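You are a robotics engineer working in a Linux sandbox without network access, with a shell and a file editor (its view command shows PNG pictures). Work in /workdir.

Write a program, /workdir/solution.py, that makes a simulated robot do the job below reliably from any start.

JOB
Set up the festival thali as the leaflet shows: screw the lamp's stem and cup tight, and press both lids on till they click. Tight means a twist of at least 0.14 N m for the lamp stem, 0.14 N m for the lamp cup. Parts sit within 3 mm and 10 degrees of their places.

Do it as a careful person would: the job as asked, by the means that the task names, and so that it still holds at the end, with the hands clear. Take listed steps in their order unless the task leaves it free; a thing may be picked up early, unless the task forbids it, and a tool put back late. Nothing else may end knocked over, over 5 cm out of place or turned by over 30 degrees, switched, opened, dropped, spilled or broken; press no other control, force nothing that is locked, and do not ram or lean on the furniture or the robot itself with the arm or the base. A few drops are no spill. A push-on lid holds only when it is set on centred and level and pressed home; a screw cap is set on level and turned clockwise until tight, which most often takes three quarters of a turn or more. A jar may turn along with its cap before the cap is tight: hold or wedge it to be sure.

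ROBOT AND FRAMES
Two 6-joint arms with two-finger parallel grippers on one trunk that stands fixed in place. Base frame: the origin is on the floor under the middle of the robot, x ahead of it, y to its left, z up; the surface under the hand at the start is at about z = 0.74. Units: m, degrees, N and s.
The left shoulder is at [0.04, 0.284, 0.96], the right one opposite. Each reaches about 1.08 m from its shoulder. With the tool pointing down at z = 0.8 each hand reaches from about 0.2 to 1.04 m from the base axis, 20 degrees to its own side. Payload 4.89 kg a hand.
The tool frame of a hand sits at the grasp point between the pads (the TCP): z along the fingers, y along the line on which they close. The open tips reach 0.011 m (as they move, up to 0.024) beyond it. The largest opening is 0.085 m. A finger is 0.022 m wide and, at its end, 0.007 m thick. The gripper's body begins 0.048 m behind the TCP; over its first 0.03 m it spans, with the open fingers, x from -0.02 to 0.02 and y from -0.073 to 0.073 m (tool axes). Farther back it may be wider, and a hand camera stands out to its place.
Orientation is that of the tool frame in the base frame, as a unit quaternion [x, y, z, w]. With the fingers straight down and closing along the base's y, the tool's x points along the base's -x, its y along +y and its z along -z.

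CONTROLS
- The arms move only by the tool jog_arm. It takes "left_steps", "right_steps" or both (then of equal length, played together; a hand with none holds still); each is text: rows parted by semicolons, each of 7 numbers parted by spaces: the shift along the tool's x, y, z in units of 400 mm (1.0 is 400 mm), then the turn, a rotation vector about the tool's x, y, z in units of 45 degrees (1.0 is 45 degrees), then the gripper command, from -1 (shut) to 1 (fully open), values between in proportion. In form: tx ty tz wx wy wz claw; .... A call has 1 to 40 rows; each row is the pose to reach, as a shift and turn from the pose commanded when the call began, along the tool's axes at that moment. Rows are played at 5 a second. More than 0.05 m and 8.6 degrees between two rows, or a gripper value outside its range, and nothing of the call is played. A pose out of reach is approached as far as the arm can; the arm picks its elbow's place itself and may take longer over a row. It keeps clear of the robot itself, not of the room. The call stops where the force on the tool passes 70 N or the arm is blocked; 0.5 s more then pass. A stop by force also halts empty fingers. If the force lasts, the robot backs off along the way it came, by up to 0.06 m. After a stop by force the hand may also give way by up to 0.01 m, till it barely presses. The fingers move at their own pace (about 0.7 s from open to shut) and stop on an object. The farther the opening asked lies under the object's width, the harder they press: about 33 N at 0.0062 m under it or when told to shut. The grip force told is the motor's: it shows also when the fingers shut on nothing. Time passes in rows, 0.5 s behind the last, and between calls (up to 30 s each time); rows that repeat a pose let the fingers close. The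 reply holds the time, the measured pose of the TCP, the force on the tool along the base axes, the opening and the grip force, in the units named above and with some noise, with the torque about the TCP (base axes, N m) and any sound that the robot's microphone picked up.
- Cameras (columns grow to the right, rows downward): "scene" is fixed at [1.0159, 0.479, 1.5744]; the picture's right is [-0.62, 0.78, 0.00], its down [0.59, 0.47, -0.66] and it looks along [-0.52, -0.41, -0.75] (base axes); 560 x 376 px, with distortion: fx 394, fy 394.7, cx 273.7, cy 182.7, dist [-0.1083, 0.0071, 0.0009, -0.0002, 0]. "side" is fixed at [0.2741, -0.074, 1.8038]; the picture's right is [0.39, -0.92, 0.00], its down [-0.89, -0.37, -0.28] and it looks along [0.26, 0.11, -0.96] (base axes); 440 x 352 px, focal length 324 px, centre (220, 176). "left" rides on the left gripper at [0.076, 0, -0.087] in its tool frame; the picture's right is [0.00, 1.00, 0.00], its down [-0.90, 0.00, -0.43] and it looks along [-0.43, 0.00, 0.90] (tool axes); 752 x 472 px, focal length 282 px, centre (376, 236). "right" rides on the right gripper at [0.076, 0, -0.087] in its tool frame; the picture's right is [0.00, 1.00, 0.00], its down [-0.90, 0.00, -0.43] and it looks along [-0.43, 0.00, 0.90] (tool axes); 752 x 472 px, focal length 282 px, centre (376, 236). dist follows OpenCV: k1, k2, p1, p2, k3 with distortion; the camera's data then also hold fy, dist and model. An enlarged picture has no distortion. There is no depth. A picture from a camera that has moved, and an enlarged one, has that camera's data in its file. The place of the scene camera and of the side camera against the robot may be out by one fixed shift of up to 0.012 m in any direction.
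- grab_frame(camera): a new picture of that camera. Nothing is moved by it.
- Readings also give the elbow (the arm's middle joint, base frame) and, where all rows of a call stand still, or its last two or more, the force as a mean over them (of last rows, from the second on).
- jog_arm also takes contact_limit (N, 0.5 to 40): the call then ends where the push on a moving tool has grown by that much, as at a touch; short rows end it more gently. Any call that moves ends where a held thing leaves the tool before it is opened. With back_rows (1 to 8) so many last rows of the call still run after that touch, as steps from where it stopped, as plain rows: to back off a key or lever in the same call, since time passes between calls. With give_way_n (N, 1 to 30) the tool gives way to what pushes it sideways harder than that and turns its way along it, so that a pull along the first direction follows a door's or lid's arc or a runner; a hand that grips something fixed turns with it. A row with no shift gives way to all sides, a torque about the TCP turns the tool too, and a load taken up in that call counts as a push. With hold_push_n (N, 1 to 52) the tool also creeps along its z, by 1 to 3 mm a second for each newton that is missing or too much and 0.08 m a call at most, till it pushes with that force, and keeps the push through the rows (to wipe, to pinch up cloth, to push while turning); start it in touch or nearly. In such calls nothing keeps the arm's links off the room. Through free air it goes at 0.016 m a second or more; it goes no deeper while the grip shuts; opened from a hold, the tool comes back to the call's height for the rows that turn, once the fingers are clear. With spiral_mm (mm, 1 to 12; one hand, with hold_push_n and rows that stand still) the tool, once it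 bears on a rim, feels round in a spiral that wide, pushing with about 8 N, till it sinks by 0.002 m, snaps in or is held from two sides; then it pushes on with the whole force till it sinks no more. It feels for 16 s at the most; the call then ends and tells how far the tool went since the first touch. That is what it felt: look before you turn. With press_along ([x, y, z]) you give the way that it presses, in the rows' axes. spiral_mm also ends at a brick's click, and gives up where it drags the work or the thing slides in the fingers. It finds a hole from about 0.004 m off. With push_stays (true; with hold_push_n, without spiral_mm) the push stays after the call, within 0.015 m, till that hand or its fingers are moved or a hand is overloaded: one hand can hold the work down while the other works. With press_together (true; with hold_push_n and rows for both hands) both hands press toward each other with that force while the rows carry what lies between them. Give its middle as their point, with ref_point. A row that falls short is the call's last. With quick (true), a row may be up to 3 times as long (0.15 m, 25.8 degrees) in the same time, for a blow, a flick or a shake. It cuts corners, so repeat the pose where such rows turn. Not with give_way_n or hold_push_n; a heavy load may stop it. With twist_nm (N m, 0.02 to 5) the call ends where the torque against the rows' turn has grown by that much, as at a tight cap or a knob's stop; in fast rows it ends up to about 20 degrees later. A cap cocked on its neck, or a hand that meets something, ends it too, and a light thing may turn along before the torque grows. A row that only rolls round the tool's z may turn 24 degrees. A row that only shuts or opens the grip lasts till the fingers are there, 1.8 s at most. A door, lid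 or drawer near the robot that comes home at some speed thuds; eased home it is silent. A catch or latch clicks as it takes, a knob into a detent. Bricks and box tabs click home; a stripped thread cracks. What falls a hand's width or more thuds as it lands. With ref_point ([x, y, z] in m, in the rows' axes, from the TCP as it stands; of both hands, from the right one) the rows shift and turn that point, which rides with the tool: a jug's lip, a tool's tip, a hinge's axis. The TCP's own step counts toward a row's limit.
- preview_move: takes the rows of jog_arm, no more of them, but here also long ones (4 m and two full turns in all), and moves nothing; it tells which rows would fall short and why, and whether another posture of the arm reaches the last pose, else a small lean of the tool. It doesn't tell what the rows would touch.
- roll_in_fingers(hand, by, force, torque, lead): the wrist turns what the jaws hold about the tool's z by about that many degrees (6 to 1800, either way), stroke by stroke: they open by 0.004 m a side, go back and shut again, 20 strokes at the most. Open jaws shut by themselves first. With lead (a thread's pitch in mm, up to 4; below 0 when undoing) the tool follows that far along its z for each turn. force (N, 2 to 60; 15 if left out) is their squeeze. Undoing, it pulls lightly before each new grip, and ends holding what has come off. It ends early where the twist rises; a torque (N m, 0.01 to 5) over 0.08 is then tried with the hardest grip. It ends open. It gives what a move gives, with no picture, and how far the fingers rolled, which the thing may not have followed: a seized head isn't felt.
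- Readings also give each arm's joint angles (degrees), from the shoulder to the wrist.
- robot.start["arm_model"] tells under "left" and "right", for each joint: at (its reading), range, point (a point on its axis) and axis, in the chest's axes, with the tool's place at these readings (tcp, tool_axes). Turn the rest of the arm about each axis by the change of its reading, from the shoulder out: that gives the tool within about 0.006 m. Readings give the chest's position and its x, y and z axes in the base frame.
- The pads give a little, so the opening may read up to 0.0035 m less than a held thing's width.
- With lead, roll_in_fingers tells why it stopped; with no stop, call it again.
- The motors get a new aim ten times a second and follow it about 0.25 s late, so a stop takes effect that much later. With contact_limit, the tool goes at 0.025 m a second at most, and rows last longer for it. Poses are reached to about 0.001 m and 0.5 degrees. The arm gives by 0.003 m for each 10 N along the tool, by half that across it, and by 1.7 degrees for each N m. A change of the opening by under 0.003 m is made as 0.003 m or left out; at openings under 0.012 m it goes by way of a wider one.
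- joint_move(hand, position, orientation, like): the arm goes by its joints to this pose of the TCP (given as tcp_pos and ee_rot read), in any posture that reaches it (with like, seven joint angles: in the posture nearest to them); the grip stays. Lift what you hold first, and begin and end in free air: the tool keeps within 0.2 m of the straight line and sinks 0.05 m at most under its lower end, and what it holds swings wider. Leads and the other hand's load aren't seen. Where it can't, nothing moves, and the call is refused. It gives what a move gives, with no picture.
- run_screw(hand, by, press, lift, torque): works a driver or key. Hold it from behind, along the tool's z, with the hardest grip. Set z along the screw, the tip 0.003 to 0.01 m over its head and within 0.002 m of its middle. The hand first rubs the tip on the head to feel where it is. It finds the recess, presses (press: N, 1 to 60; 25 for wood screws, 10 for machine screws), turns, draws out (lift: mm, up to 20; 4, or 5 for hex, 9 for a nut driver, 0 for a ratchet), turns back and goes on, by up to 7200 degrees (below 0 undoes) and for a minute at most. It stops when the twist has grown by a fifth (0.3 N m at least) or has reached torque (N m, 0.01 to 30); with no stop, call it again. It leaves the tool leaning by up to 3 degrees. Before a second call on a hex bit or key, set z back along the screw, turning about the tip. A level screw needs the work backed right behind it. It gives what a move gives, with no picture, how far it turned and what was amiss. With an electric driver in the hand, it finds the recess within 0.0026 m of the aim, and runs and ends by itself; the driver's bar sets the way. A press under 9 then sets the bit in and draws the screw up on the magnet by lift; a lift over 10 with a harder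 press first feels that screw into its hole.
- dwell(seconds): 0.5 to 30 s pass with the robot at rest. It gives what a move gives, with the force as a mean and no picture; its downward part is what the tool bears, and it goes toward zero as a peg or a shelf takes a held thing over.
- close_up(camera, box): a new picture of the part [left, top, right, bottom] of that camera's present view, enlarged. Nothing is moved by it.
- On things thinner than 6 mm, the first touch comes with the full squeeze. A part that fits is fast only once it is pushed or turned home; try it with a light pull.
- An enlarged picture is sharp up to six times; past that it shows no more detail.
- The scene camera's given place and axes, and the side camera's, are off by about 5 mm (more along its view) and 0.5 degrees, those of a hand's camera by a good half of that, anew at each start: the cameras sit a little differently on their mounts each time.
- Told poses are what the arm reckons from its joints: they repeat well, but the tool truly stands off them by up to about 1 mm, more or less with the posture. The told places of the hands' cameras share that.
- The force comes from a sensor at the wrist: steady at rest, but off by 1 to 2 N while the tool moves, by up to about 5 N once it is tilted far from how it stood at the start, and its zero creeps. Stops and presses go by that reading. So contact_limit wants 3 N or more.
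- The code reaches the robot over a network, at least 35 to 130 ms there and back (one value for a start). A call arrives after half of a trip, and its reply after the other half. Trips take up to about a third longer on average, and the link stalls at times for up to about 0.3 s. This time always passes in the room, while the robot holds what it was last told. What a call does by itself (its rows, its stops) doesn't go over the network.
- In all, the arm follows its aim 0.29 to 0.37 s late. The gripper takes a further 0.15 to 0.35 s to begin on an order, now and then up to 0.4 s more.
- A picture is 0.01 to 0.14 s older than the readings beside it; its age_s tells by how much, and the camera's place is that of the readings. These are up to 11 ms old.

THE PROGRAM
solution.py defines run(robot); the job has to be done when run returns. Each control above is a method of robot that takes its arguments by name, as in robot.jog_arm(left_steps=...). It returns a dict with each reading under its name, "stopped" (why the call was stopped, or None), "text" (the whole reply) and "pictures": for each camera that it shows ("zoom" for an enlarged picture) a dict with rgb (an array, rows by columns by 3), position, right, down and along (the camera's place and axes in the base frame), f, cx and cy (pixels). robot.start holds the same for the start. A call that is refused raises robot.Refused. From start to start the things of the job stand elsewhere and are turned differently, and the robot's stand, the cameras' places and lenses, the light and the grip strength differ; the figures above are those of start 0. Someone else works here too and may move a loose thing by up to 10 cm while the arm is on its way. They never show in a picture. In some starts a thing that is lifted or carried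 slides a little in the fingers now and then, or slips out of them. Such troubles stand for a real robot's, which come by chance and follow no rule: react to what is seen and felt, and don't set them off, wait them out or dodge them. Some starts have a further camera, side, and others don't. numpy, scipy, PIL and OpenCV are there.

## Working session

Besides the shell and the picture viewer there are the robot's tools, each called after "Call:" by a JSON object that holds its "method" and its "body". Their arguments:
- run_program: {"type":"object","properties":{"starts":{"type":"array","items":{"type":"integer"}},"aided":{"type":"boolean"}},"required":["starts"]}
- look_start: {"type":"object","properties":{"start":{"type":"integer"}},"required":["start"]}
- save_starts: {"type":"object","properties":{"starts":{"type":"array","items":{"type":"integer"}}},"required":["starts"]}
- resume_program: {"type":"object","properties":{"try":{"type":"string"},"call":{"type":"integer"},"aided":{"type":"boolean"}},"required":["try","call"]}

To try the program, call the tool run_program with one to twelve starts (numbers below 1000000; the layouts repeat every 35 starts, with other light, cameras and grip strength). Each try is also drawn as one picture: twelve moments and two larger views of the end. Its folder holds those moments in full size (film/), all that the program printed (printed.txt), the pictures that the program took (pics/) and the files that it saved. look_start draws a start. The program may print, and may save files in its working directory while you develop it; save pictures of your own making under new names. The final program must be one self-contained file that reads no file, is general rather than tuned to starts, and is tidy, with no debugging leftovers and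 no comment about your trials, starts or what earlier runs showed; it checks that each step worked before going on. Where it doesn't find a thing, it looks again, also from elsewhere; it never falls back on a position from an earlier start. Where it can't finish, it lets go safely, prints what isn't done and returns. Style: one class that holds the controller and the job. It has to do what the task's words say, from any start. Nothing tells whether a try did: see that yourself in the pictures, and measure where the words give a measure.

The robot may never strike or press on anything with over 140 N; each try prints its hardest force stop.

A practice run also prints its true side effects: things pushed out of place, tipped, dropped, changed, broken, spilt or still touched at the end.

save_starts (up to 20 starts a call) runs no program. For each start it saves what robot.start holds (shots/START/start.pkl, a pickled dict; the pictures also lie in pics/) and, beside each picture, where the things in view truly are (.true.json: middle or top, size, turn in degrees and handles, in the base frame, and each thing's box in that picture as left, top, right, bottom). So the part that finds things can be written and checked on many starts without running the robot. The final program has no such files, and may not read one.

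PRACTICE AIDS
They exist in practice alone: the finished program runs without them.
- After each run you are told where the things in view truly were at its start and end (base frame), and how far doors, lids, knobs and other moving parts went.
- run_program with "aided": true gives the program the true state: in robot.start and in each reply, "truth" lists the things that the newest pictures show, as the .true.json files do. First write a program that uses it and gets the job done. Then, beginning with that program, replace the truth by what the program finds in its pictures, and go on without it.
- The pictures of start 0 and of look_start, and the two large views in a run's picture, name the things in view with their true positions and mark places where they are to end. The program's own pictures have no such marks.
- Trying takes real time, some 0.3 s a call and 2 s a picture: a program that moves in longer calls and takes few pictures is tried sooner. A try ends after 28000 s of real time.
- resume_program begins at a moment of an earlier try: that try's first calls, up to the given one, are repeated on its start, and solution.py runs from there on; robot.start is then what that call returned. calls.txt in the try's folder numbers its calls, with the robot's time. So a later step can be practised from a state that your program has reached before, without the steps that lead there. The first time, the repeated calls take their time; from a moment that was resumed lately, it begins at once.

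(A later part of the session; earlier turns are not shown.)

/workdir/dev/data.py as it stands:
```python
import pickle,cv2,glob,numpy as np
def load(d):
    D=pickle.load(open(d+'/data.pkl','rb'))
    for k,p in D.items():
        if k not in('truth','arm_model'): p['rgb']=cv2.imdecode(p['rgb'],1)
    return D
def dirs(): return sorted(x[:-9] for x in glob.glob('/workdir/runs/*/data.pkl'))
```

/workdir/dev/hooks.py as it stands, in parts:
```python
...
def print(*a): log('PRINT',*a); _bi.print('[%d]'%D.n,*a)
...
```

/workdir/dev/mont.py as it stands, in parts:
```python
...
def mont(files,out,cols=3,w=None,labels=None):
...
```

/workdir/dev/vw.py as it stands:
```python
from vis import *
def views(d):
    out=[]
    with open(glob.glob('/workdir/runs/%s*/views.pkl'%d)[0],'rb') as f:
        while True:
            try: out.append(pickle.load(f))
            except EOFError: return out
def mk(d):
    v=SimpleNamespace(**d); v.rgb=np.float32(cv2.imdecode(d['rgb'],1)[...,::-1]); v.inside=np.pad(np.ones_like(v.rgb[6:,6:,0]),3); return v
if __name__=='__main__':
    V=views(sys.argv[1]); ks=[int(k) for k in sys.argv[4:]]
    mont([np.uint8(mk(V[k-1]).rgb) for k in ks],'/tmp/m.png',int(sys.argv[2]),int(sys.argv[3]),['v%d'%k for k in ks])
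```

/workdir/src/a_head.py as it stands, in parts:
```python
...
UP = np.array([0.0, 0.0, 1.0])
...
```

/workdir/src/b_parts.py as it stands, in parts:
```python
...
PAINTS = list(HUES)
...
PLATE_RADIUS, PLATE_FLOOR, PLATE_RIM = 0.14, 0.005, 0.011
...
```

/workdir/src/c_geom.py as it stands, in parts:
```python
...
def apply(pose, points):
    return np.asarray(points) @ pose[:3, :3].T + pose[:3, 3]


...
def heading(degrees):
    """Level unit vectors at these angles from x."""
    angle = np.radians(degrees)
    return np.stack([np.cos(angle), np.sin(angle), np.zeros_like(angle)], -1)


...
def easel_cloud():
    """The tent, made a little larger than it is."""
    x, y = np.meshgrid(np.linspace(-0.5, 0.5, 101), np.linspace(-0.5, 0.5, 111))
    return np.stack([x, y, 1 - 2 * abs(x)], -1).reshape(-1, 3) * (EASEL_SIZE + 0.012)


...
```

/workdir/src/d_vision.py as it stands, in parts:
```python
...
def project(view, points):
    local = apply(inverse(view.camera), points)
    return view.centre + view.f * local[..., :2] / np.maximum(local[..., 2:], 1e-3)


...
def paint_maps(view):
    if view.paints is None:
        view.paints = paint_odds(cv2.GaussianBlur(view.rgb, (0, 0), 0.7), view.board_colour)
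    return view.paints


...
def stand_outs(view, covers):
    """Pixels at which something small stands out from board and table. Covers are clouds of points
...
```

```bash
cd /workdir && sed -n 176,190p runs/015_start56/calls.txt | cut -c1-330; cat dev/xlib.py | head -70; grep -n -i "torq\|twist" runs/010_start21/printed.txt | head -40
```

```text
176 260.1 s jog_arm
177 262.8 s jog_arm
178 263.9 s dwell
179 264.9 s dwell
180 266.0 s dwell
181 266.9 s jog_arm
182 268.0 s dwell
183 269.1 s dwell
184 270.1 s dwell
185 271.0 s jog_arm
186 272.1 s dwell
187 273.2 s dwell
188 274.2 s dwell
189 275.1 s jog_arm
190 276.2 s dwell
_a=np.radians(25.45)
MOUNT=pose_of([.0768,0,-.0861],np.array([[0,1,0],[-np.cos(_a),0,-np.sin(_a)],[-np.sin(_a),0,np.cos(_a)]]).T)
np.set_printoptions(precision=2,suppress=True,linewidth=200)
def mkview(x,h,p):
    R=Rotation.from_matrix(np.stack([p['right'],p['down'],p['along']],1)).as_matrix()
    cam=pose_of(p['position'],R)
    return SimpleNamespace(rgb=p['rgb'].astype(np.float32),f=p['f'],centre=np.array([p['cx']-.5,p['cy']-.5]),camera=cam@x.corr[h],tool=pose_of(*x.pose(h)),opening=x.last[h+'_gripper_width'])
def look(x,h,c,r): return mkview(x,h,zoom(x,h,c,r))
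def calibrate(x,h,C):
    x.corr[h]=np.eye(4); vs=[]
    for az,el in ((0,88),(70,60),(-70,60)):
        p,R=view_pose(C,az,el,0.30,17); x.move(h,p,R,step=.048,ang=8.4,hold=2); vs.append(look(x,h,C,.13))
    c=np.array([C[0],C[1],.753])
    fits=[fit_plate(v,pose_of(c),np.arange(-2,3,1.),.012,True) for v in vs]
    x.corr[h],plate,rms=solve_mount(vs,[f[0] for f in fits]); return plate
def locate(v,n,c,count=6):
    sh=shape_of(n)
    co=focus(v,c,.058,.0006); fi=focus(v,c,.058,.0003)
    ps=distinct(sweep(co,sh,any_attitude(co,sh,c),.008),sh,count)
    ps=[refine([co],sh,p,(.0015,.001,.0007)) for p in ps]
    p=max(ps,key=lambda p:edge_support(co,sh,p,spread=.0006))
    p=refine([fi],sh,p,(.0007,.0004,.0004))
    return p,edge_support(fi,sh,p)
def track(v,n,pose,free=range(6)):
    sh=shape_of(n); c=apply(pose,sh.middle)
    co=focus(v,c,.05,.0005); fi=focus(v,c,.05,.00025)
    pose=sweep(co,sh,[(pose,[0])],.006)[0][1]
    pose=refine([co],sh,pose,(.001,.0007),free); pose=refine([fi],sh,pose,(.0005,.0003),free)
    return pose,edge_support(fi,sh,pose)
def go(x,h,T,**k): return x.move(h,T[:3,3],T[:3,:3],**k)
def tool(x,h): return pose_of(*x.pose(h))
def say(tag,o,h):
    t=o['text']; 
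    print(tag,np.array(o[h+'_tcp_pos'])*1e3,'F',np.array(o[h+'_wrist_force']),'T',o[h+'_ft_torque'],'w',o[h+'_gripper_width'],o[h+'_finger_force'],'j7',o[h+'_joint angles'][6],'|',o['stopped'])
def tail(o): return o['text'].split('chest axes')[1].split('\n',1)[1:]
def spin(x,h,deg,dz=0,step=20,hold=1,**k):
    n=int(np.ceil(abs(deg)/step))
    rows=[[0,0,dz*min(i,n)/n/.4,0,0,deg*min(i,n)/n/45,x.grip[h]] for i in range(1,n+1+hold)]
    return x.keep(x.r.jog_arm(**{h+'_steps':';'.join(' '.join('%.5f'%v for v in r) for r in rows)},**k))
def tr(robot,*names):
    g=robot.grab_frame(camera='scene'); return [(t['name'],t['centre'],t['yaw'],t['tilt']) for t in g['truth'] if t['name'] in names]
```

```bash
cd /workdir && cat > solution.py <<'E'
import numpy as np
def run(robot):
    o=robot.start; h='left'
    claw=2*(0.0277-0.015)/0.085-1
    def say(t,o): print(t,o[h+'_ft_torque'],o[h+'_wrist_force'],o[h+'_joint angles'][6],o[h+'_tcp_pos'],o.get('stopped'))
    print(list(o.keys()))
    say('start',o)
    for i in range(3): say('dwell',robot.dwell(seconds=0.5))
    print(robot.dwell(seconds=0.5)['text'])
    for i in range(2): say('still',robot.jog_arm(left_steps=';'.join(['0 0 0 0 0 0 %f'%claw]*6)))
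    for i in range(6):
        say('step',robot.jog_arm(left_steps=';'.join(['0 0 0 0 0 %f %f'%(3/45,claw)]*6)))
        say('dwell',robot.dwell(seconds=0.5))
E
cat runs/010_start21/printed.txt | cut -c1-200 | head -50
```

```text
a [599.4 121.3 802.2] F [0.5 0.  0.5] T [0.23, 0.01, -0.02] w 0.0281 43.7 j7 -163.8 | None
a [598.2 121.2 801.3] F [-3.4  0.7  0.3] T [-0.05, -0.05, 0.04] w 0.0276 44.1 j7 36.0 | None
446 29.9 0.03 [-2.6, 0.0, 0.3] [] [('lamp stem', [0.599, 0.121, 0.784], -107.0, 0), ('thali plate', [0.685, 0.121, 0.757], -90.0, 0)]
452 23.8 0.04 [-2.5, -0.2, 0.3] [] 
458 18.1 0.04 [-3.4, 0.3, 0.8] [] 
464 11.8 0.04 [-3.8, 0.1, 0.8] [] 
470 5.7 0.04 [-2.9, -0.2, 0.2] [] 
476 0.0 0.05 [-3.0, -0.5, 0.5] [] 
482 -5.9 0.03 [-3.4, 0.0, 0.7] [] [('lamp stem', [0.599, 0.121, 0.784], -143.0, 0), ('thali plate', [0.685, 0.121, 0.757], -90.0, 0)]
488 -11.9 0.02 [-3.2, -0.3, 0.5] [] 
494 -17.8 0.02 [-4.8, 2.5, 0.6] [] 
500 -24.2 0.04 [-4.3, 3.1, 0.8] [] 
503 -27.0 0.02 [-3.6, 2.2, -0.2] [] 
506 -29.8 0.03 [-4.5, 2.8, 0.5] [] 
509 -32.7 0.04 [-3.0, 2.3, 0.2] [] [('lamp stem', [0.599, 0.121, 0.784], -170.0, 0), ('thali plate', [0.685, 0.121, 0.757], -90.0, 0)]
512 -35.7 -0.01 [0.1, -0.4, -0.1] [] 
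515 -38.7 0.08 [-0.1, 0.2, 0.2] [] 
518 -41.7 0.08 [0.2, 0.3, -0.4] [] 
521 -44.6 0.13 [0.1, 0.7, -0.3] [] 
524 -47.5 0.13 [0.3, 0.6, -0.4] [] 
527 -50.5 0.15 [-0.1, 1.8, -0.4] [] [('lamp stem', [0.599, 0.121, 0.785], 173.0, 0), ('thali plate', [0.685, 0.121, 0.757], -90.0, 0)]
530 -53.4 0.17 [-0.2, 1.3, -0.5] [] 
533 -56.3 0.2 [0.2, 1.4, -0.7] [] 
536 -59.4 0.23 [0.1, 1.2, -0.1] [] 
539 -62.4 0.25 [-0.1, 1.4, -0.7] [] 
542 -65.1 0.31 [-0.7, 1.6, -0.2] [] [('lamp stem', [0.599, 0.121, 0.785], 159.0, 0), ('thali plate', [0.685, 0.121, 0.758], -90.0, 0)]
545 -68.2 0.44 [0.8, 2.1, -0.3] [] [('lamp stem', [0.6, 0.122, 0.785], 159.0, 0), ('thali plate', [0.685, 0.121, 0.758], -91.0, 0)]
548 -71.3 0.41 [0.1, 2.3, -0.4] [] [('lamp stem', [0.6, 0.123, 0.785], 158.0, 0), ('thali plate', [0.685, 0.12, 0.758], -92.0, 0)]
551 -74.4 0.32 [1.3, 1.2, 0.0] [] [('lamp stem', [0.599, 0.123, 0.784], 156.0, 0), ('thali plate', [0.685, 0.118, 0.757], -93.0, 0)]
554 -77.1 0.35 [0.2, 1.4, -0.5] [] [('lamp stem', [0.6, 0.123, 0.785], 153.0, 0), ('thali plate', [0.685, 0.114, 0.757], -96.0, 0)]
557 -80.1 0.33 [1.0, 1.9, -0.4] [] [('lamp stem', [0.6, 0.123, 0.785], 151.0, 0), ('thali plate', [0.685, 0.11, 0.757], -99.0, 0)]
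560 -83.1 0.31 [0.5, 1.7, -0.3] [] [('lamp stem', [0.6, 0.122, 0.785], 148.0, 0), ('thali plate', [0.684, 0.105, 0.757], -101.0, 0)]
563 -86.1 0.39 [1.5, 1.5, -0.2] [] [('lamp stem', [0.599, 0.123, 0.785], 145.0, 0), ('thali plate', [0.682, 0.101, 0.757], -104.0, 0)]
566 -89.3 0.32 [0.4, 1.2, -0.2] [] [('lamp stem', [0.6, 0.122, 0.785], 142.0, 0), ('thali plate', [0.682, 0.097, 0.758], -108.0, 0)]
569 -92.3 0.34 [0.5, 1.5, 0.5] [] [('lamp stem', [0.6, 0.123, 0.785], 139.0, 0), ('thali plate', [0.68, 0.093, 0.758], -110.0, 0)]
572 -95.4 0.35 [0.9, 2.4, 0.0] [] [('lamp stem', [0.6, 0.123, 0.785], 136.0, 0), ('thali plate', [0.679, 0.089, 0.758], -113.0, 0)]
575 -98.5 0.31 [0.6, 1.1, 0.0] [] [('lamp stem', [0.6, 0.122, 0.785], 133.0, 0), ('thali plate', [0.677, 0.085, 0.757], -116.0, 0)]
578 -101.2 0.33 [1.0, 1.3, 0.0] [] [('lamp stem', [0.6, 0.123, 0.785], 131.0, 0), ('thali plate', [0.676, 0.082, 0.757], -119.0, 0)]
581 -104.2 0.38 [1.5, 1.2, -1.0] [] [('lamp stem', [0.6, 0.122, 0.785], 128.0, 0), ('thali plate', [0.673, 0.077, 0.757], -122.0, 0)]
584 -107.2 0.4 [0.5, 1.9, -0.4] [] [('lamp stem', [0.601, 0.123, 0.785], 126.0, 0), ('thali plate', [0.672, 0.075, 0.757], -124.0, 0)]
587 -110.5 0.24 [-1.0, 2.3, -0.3] [] 
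590 -113.0 0.36 [1.1, 1.0, -0.5] [] [('lamp stem', [0.601, 0.123, 0.785], 121.0, 0), ('thali plate', [0.668, 0.069, 0.757], -129.0, 0)]
593 -116.1 0.35 [2.0, 0.6, 0.1] [] [('lamp stem', [0.601, 0.123, 0.785], 118.0, 0), ('thali plate', [0.665, 0.066, 0.757], -132.0, 0)]
596 -119.3 0.34 [1.0, 0.8, -0.4] [] [('lamp stem', [0.601, 0.123, 0.785], 115.0, 0), ('thali plate', [0.663, 0.063, 0.757], -134.0, 0)]
599 -122.3 0.33 [0.5, 1.6, -0.3] [] [('lamp stem', [0.601, 0.123, 0.785], 114.0, 0), ('thali plate', [0.661, 0.061, 0.757], -136.0, 0)]
602 -125.1 0.33 [1.7, 1.2, -0.4] [] [('lamp stem', [0.601, 0.123, 0.785], 113.0, 0), ('thali plate', [0.66, 0.06, 0.758], -137.0, 0)]
605 -128.3 0.25 [0.4, 0.8, -0.1] [] 
```

Call:
{"method": "resume_program", "body": {"try": "015_start56", "call": 177, "aided": true}}

```text
start 56: the program ran to its end; ended at 289 s after 18 calls; force stops 0; side effects: thali stem is still touched; picture: runs/016_start56/film.png
truly, at the start (base frame, m): tea light middle [0.52, -0.074, 0.757], turned 26.0 degrees; powder pot middle [0.673, -0.23, 0.765], turned -67.0 degrees; rice pot middle [0.793, 0.31, 0.765], turned -45.0 degrees; copper urn middle [0.747, -0.264, 0.778], turned 164.0 degrees; leaf crown middle [0.7, 0.376, 0.771], turned 150.0 degrees; model coconut middle [0.825, -0.134, 0.775], turned -99.0 degrees; hand bell middle [0.748, -0.12, 0.787], turned -133.0 degrees; sweet bowl middle [0.75, 0.492, 0.76], turned 58.0 degrees; laddoo sweet middle [0.584, -0.349, 0.758], turned -6.0 degrees; lamp stem middle [0.586, 0.394, 0.764], turned -113.0 degrees; lamp cup middle [0.718, 0.601, 0.75], turned 68.0 degrees; powder pot lid middle [0.825, 0.469, 0.762], turned -96.0 degrees; rice pot lid middle [0.651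, -0.144, 0.762], turned -160.0 degrees; thali plate middle [0.685, 0.12, 0.757], turned -90.0 degrees; green project board middle [0.675, 0.12, 0.744], turned -90.0 degrees
truly, at the end (base frame, m): tea light middle [0.52, -0.074, 0.757], turned 26.0 degrees; powder pot middle [0.673, -0.23, 0.765], turned -67.0 degrees; rice pot middle [0.793, 0.31, 0.765], turned -45.0 degrees; copper urn middle [0.747, -0.264, 0.778], turned 164.0 degrees; leaf crown middle [0.7, 0.376, 0.771], turned 150.0 degrees; model coconut middle [0.825, -0.134, 0.775], turned -99.0 degrees; hand bell middle [0.748, -0.12, 0.787], turned -133.0 degrees; sweet bowl middle [0.75, 0.492, 0.76], turned 58.0 degrees; laddoo sweet middle [0.584, -0.349, 0.758], turned -6.0 degrees; lamp stem middle [0.599, 0.12, 0.784], turned 4.0 degrees; lamp cup middle [0.718, 0.601, 0.75], turned 68.0 degrees; powder pot lid middle [0.825, 0.469, 0.762], turned -96.0 degrees; rice pot lid middle [0.651, -0.144, 0.762], turned -160.0 degrees; green project board middle [0.675, 0.12, 0.744], turned -90.0 degrees; thali plate middle [0.685, 0.12, 0.757], turned -90.0 degrees; thali leaflet middle [1.018, 0.069, 0.873], turned -108.0 degrees
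nger_force', 'right_joint angles', 'right_elbow', "left joints allow a turn about the tool's z of", 'chest position', 'chest axes', 'stopped in row 9 (left hand)', 'truth', 'pictures', 'arm_model']
start [0.05, -0.06, -0.15] [-0.8, -0.1, 0.0] 87.4 [0.599, 0.1199, 0.8001] stopped in row 9 (left hand): the torque grew by the amount asked; the commanded pose is now the measured one
dwell [0.01, -0.02, -0.15] [-0.3, 0.4, 0.2] 87.5 [0.599, 0.1199, 0.8001] None
dwell [0.04, -0.06, -0.14] [-0.5, 0.2, -0.3] 87.5 [0.599, 0.1199, 0.8001] None
dwell [0.04, -0.07, -0.14] [-0.5, 0.2, 0.2] 87.5 [0.599, 0.1199, 0.8001] None
clock: 267.1
left_tcp_pos: [0.599, 0.1199, 0.8001]
left_ee_rot: [-0.579, 0.815, 0.001, 0.002]
left_wrist_force: [-0.4, 0.2, -0.2]
left_mean force: [-0.44, 0.32, -0.04]
left_ft_torque: [0.04, -0.04, -0.13]
left_gripper_width: 0.0281
left_finger_force: 29.6
left_joint angles: [16.7, 32.1, 0.0, 103.0, 135.2, 90.3, 87.5]
left_elbow: [0.2741, 0.3481, 1.3199]
right_tcp_pos: [0.626, -0.2599, 1.1702]
right_ee_rot: [0.003, 1.0, -0.002, 0.001]
right_wrist_force: [-0.4, 0.7, -0.6]
right_mean force: [-0.4, 0.48, -0.81]
right_ft_torque: [-0.09, -0.07, 0.02]
right_gripper_width: 0.0853
right_finger_force: 0.0
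right_joint angles: [2.7, 11.1, 0.0, 73.8, 85.0, 90.2, 3.2]
right_elbow: [0.1419, -0.4089, 1.3771]
chest position: [-0.0, -0.0003, 0.9602]
chest axes: [[1.0, 0.0, 0.0], [0.0, 1.0, 0.0], [0.0, 0.0, 1.0]]
still [0.0, -0.04, -0.11] [-0.4, 0.4, -0.2] 87.5 [0.599, 0.1199, 0.8001] None
still [0.02, -0.04, -0.11] [-0.2, 0.3, -0.1] 87.5 [0.599, 0.1199, 0.8001] None
step [-0.04, -0.03, 0.19] [0.0, 0.2, -0.1] 85.3 [0.599, 0.1199, 0.8001] None
dwell [-0.03, -0.05, 0.19] [-0.2, 0.1, 0.0] 85.3 [0.599, 0.1199, 0.8001] None
step [-0.1, 0.0, 0.2] [0.0, 0.4, 0.0] 82.2 [0.599, 0.1199, 0.8001] None
dwell [-0.11, -0.04, 0.18] [-0.4, 0.6, -0.1] 82.2 [0.599, 0.1199, 0.8001] None
step [-0.09, -0.03, 0.24] [-0.2, 0.6, -0.4] 79.4 [0.599, 0.1199, 0.8001] None
dwell [-0.08, -0.02, 0.23] [-0.2, 0.4, -0.4] 79.4 [0.599, 0.1199, 0.8001] None
step [-0.12, -0.02, 0.23] [-0.1, 0.8, 0.0] 76.5 [0.599, 0.1199, 0.8001] None
dwell [-0.1, -0.04, 0.23] [-0.3, 0.7, 0.1] 76.5 [0.599, 0.1199, 0.8001] None
step [-0.05, -0.06, 0.22] [-0.4, 0.3, -0.1] 73.4 [0.599, 0.1199, 0.8001] None
dwell [-0.05, -0.04, 0.21] [-0.3, 0.3, -0.1] 73.3 [0.599, 0.1199, 0.8001] None
step [-0.05, -0.04, 0.25] [-0.3, 0.2, 0.0] 70.5 [0.599, 0.1199, 0.8] None
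dwell [-0.05, 0.0, 0.23] [0.0, 0.2, 0.1] 70.5 [0.599, 0.1199, 0.8] None
```

```bash
cd /workdir && cat > solution.py <<'E'
import numpy as np
def run(robot):
    o=robot.start; h='left'
    claw=2*(0.0277-0.015)/0.085-1
    def say(t,o):
        tr=[(x['name'][:9],x['yaw'],x['centre']) for x in robot.grab_frame(camera='scene')['truth'] if x['name'] in('lamp stem','thali plate')]
        print(t,o[h+'_ft_torque'],o[h+'_joint angles'][6],o[h+'_finger_force'],o.get('stopped'),tr)
    say('start',o)
    for i in range(8):
        say('step',robot.jog_arm(left_steps=';'.join(['0 0 0 0 0 %f %f'%(3/45,claw)]*6)))
    claw=-1
    say('shut',robot.jog_arm(left_steps=';'.join(['0 0 0 0 0 0 %f'%claw]*6)))
    for i in range(4):
        say('step',robot.jog_arm(left_steps=';'.join(['0 0 0 0 0 %f %f'%(3/45,claw)]*6)))
    print([t for t in o['truth'] if t['name']=='lamp stem'])
E
```

```text
(no output)
```

Call:
{"method": "resume_program", "body": {"try": "015_start56", "call": 177, "aided": true}}

```text
start 56: the program ran to its end; ended at 288 s after 27 calls; force stops 0; side effects: thali stem is still touched; picture: runs/017_start56/film.png
truly, at the start (base frame, m): tea light middle [0.52, -0.074, 0.757], turned 26.0 degrees; powder pot middle [0.673, -0.23, 0.765], turned -67.0 degrees; rice pot middle [0.793, 0.31, 0.765], turned -45.0 degrees; copper urn middle [0.747, -0.264, 0.778], turned 164.0 degrees; leaf crown middle [0.7, 0.376, 0.771], turned 150.0 degrees; model coconut middle [0.825, -0.134, 0.775], turned -99.0 degrees; hand bell middle [0.748, -0.12, 0.787], turned -133.0 degrees; sweet bowl middle [0.75, 0.492, 0.76], turned 58.0 degrees; laddoo sweet middle [0.584, -0.349, 0.758], turned -6.0 degrees; lamp stem middle [0.586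, 0.394, 0.764], turned -113.0 degrees; lamp cup middle [0.718, 0.601, 0.75], turned 68.0 degrees; powder pot lid middle [0.825, 0.469, 0.762], turned -96.0 degrees; rice pot lid middle [0.651, -0.144, 0.762], turned -160.0 degrees; thali plate middle [0.685, 0.12, 0.757], turned -90.0 degrees; green project board middle [0.675, 0.12, 0.744], turned -90.0 degrees
truly, at the end (base frame, m): tea light middle [0.52, -0.074, 0.757], turned 26.0 degrees; powder pot middle [0.673, -0.23, 0.765], turned -67.0 degrees; rice pot middle [0.793, 0.31, 0.765], turned -45.0 degrees; copper urn middle [0.747, -0.264, 0.778], turned 164.0 degrees; leaf crown middle [0.7, 0.376, 0.771], turned 150.0 degrees; model coconut middle [0.825, -0.134, 0.775], turned -99.0 degrees; hand bell middle [0.748, -0.12, 0.787], turned -133.0 degrees; sweet bowl middle [0.75, 0.492, 0.76], turned 58.0 degrees; laddoo sweet middle [0.584, -0.349, 0.758], turned -6.0 degrees; lamp stem middle [0.599, 0.12, 0.784], turned 3.0 degrees; lamp cup middle [0.718, 0.601, 0.75], turned 68.0 degrees; powder pot lid middle [0.825, 0.469, 0.762], turned -96.0 degrees; rice pot lid middle [0.651, -0.144, 0.762], turned -160.0 degrees; green project board middle [0.675, 0.12, 0.744], turned -90.0 degrees; thali plate middle [0.685, 0.12, 0.757], turned -90.0 degrees; thali leaflet middle [1.018, 0.069, 0.873], turned -108.0 degrees
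start [0.05, -0.06, -0.15] 87.4 29.7 stopped in row 9 (left hand): the torque grew by the amount asked; the commanded pose is now the measured one [('lamp stem', 19.0, [0.599, 0.12, 0.784]), ('thali pla', -90.0, [0.685, 0.12, 0.757])]
step [0.04, -0.08, 0.19] 85.3 30.5 None [('lamp stem', 17.0, [0.599, 0.12, 0.784]), ('thali pla', -90.0, [0.685, 0.12, 0.757])]
step [0.04, -0.1, 0.19] 82.4 29.4 None [('lamp stem', 14.0, [0.599, 0.12, 0.784]), ('thali pla', -90.0, [0.685, 0.12, 0.757])]
step [-0.06, -0.06, 0.23] 79.5 30.2 None [('lamp stem', 11.0, [0.599, 0.12, 0.784]), ('thali pla', -90.0, [0.685, 0.12, 0.757])]
step [-0.04, 0.02, 0.24] 76.2 30.0 None [('lamp stem', 8.0, [0.599, 0.12, 0.784]), ('thali pla', -90.0, [0.685, 0.12, 0.757])]
step [-0.04, 0.0, 0.24] 73.5 29.6 None [('lamp stem', 5.0, [0.599, 0.12, 0.784]), ('thali pla', -90.0, [0.685, 0.12, 0.757])]
step [-0.05, 0.03, 0.25] 70.6 30.0 None [('lamp stem', 4.0, [0.599, 0.12, 0.784]), ('thali pla', -90.0, [0.685, 0.12, 0.757])]
step [-0.05, 0.01, 0.22] 67.4 30.3 None [('lamp stem', 4.0, [0.599, 0.12, 0.784]), ('thali pla', -90.0, [0.685, 0.12, 0.757])]
step [0.0, -0.07, 0.33] 64.6 30.0 None [('lamp stem', 4.0, [0.599, 0.12, 0.784]), ('thali pla', -90.0, [0.685, 0.12, 0.757])]
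shut [-0.02, -0.01, 0.31] 64.5 29.6 None [('lamp stem', 4.0, [0.599, 0.12, 0.784]), ('thali pla', -90.0, [0.685, 0.12, 0.757])]
step [-0.03, 0.04, 0.32] 61.6 30.4 None [('lamp stem', 3.0, [0.599, 0.12, 0.784]), ('thali pla', -90.0, [0.685, 0.12, 0.757])]
step [-0.02, -0.08, 0.27] 58.5 30.0 None [('lamp stem', 3.0, [0.599, 0.12, 0.784]), ('thali pla', -90.0, [0.685, 0.12, 0.757])]
step [0.0, -0.01, 0.26] 55.2 29.8 None [('lamp stem', 3.0, [0.599, 0.12, 0.784]), ('thali pla', -90.0, [0.685, 0.12, 0.757])]
step [-0.04, -0.04, 0.24] 52.3 30.1 None [('lamp stem', 3.0, [0.599, 0.12, 0.784]), ('thali pla', -90.0, [0.685, 0.12, 0.757])]
[{'name': 'lamp stem', 'centre': [0.599, 0.12, 0.784], 'size': [0.038, 0.038, 0.06], 'yaw': 19.0, 'tilt': 0, 'foot_top_z': [0.754, 0.814]}]
```

```bash
cd /workdir/dev && python3 vw.py 015 4 400 24 25 32 34 36 39 40 42 && python3 - <<'E'
from vw import *
V=views('015')
for k in (15,31,32): print(k,V[k-1]['call'],V[k-1]['f'],V[k-1]['hand'])
cv2.imwrite('/tmp/w.png',cv2.resize(mk(V[31]).rgb[...,::-1],None,fx=1.5,fy=1.5))
E
```

```text
15 35 282.4 left
31 51 2019.9 left
32 54 282.4 right[ WARN:0@0.353] global loadsave.cpp:1063 imwrite_ Unsupported depth image for selected encoder is fallbacked to CV_8U.
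```

View /tmp/m.png

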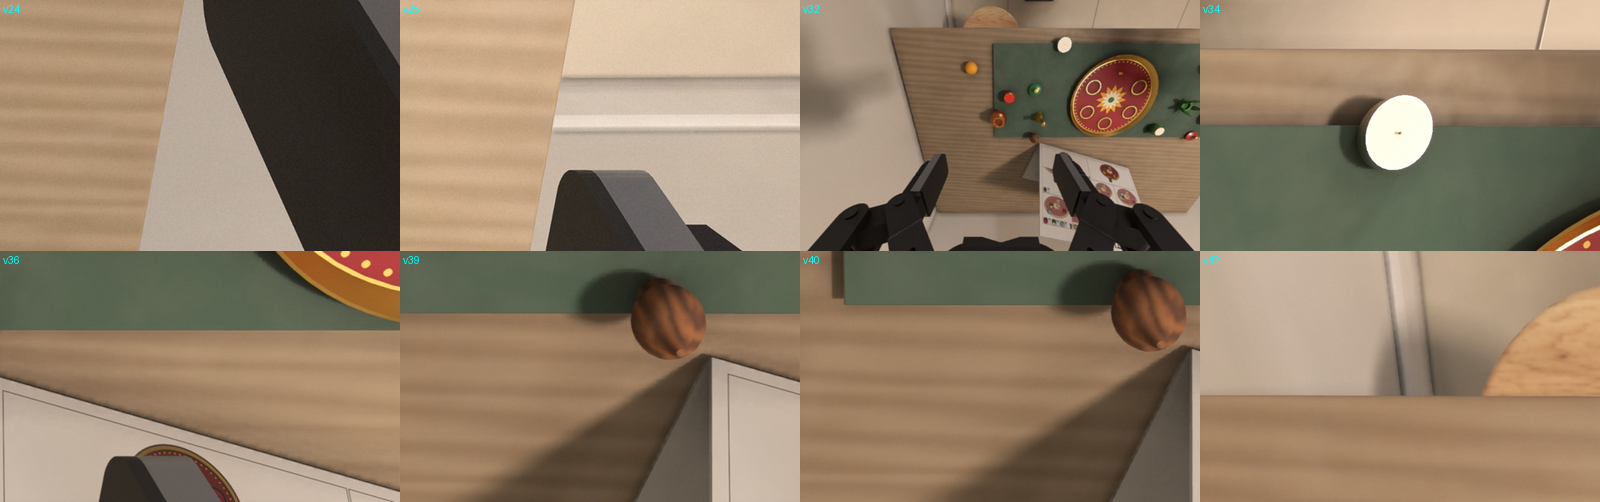

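```bash
cd /workdir/dev && cat > prop2.py <<'E'
from vw import *
V=views(sys.argv[1]); ims=[]
for k in map(int,sys.argv[2:]):
    v=mk(V[k-1])
    covers=[apply(v.plate, PLATE_RADIUS*heading(np.arange(0,360,5))+.006*UP),apply(v.easel,easel_cloud()[::7])]
    odds=paint_maps(v)
    col=np.clip((odds[:-2].max(0)-odds[-2:].max(0))/2,0,1)
    im=np.uint8(v.rgb).copy(); 
    for c in covers: cv2.polylines(im,[cv2.convexHull(np.int32(project(v,c)))],True,(0,255,255))
    for i,p in enumerate(stand_outs(v,covers)): cv2.circle(im,tuple(map(int,p)),4,(255,0,255),1); cv2.putText(im,str(i),tuple(map(int,p+5)),0,.4,(255,255,0))
    ims+=[im,np.uint8(np.dstack([col,np.clip(odds[PAINTS.index('brown')],0,2)/2,np.clip(odds[-1],0,2)/2])*255)]
    print(v.board_colour)
mont(ims,'/tmp/m.png',2,752)
E
python3 prop2.py 015 32 15; cat vis.py | head -40; cat mont.py
```

```text
[82.74815 90.89136 72.7179 ]
[79.055954 88.30832  71.41948 ]
import sys,glob
sys.path.insert(0,'/workdir/dev')
for _f in sorted(glob.glob('/workdir/src/[a-f]_*.py')): exec(compile(open(_f).read(),_f,'exec'))
from data import *
from mont import mont
TN={'stem':'lamp stem','cup':'lamp cup','bowl':'sweet bowl','rice pot':'rice pot','powder pot':'powder pot','laddoo':'laddoo sweet','rice lid':'rice pot lid','powder lid':'powder pot lid','bell':'hand bell','urn':'copper urn','tea light':'tea light','crown':'leaf crown','coconut':'model coconut'}
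_a=np.radians(25.45)
MOUNT=pose_of([.0768,0,-.0861],np.array([[0,1,0],[-np.cos(_a),0,-np.sin(_a)],[-np.sin(_a),0,np.cos(_a)]]).T)
def mkview(p,corr=np.eye(4),opening=.085,ref=None):
    R=Rotation.from_matrix(np.stack([p['right'],p['down'],p['along']],1)).as_matrix()
    cam=pose_of(p['position'],R)
    return SimpleNamespace(rgb=p['rgb'].astype(np.float32),f=p['f'],centre=np.array([p['cx']-.5,p['cy']-.5]),camera=cam@corr,tool=cam@inverse(MOUNT),opening=opening,board_colour=ref,inside=np.pad(np.ones((466,746),np.float32),3))
def overlay(view,shape,pose,blockers=(),zoom=1,spread=.0004):
    im=np.clip(view.rgb,0,255).astype(np.uint8); im=cv2.resize(im,None,fx=zoom,fy=zoom,interpolation=cv2.INTER_CUBIC)
    e=model_edges(view,shape,pose,blockers)
    if len(e[0])==0: return im
    px,ac=pixels_and_normals(view,pose,e[0],e[1]); off,tr=match_edges(view,px,ac,spread/view.grain)
    for u,t in zip(px,tr): cv2.circle(im,tuple(np.round(((u+.5)*zoom-.5)*16).astype(int)),14,(0,255,255) if t>.4 else (255,0,255),-1,cv2.LINE_AA,4)
    return im
import sys
from PIL import Image, ImageDraw
def mont(files,out,cols=3,w=None,labels=None):
    ims=[Image.open(f).convert('RGB') if isinstance(f,str) else Image.fromarray(f) for f in files]
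    if w: ims=[i.resize((w,int(i.height*w/i.width)),Image.LANCZOS) for i in ims]
    W=max(i.width for i in ims);H=max(i.height for i in ims)
    rows=(len(ims)+cols-1)//cols
    M=Image.new('RGB',(W*cols,H*rows))
    for k,i in enumerate(ims):
        M.paste(i,(k%cols*W,k//cols*H))
        l=labels[k] if labels else (files[k][-28:] if isinstance(files[k],str) else str(k))
        ImageDraw.Draw(M).text((k%cols*W+3,k//cols*H+3),l,fill=(0,255,255))
    M.save(out)
if __name__=='__main__':
    mont(sys.argv[4:],sys.argv[1],int(sys.argv[2]),int(sys.argv[3]) or None)
```

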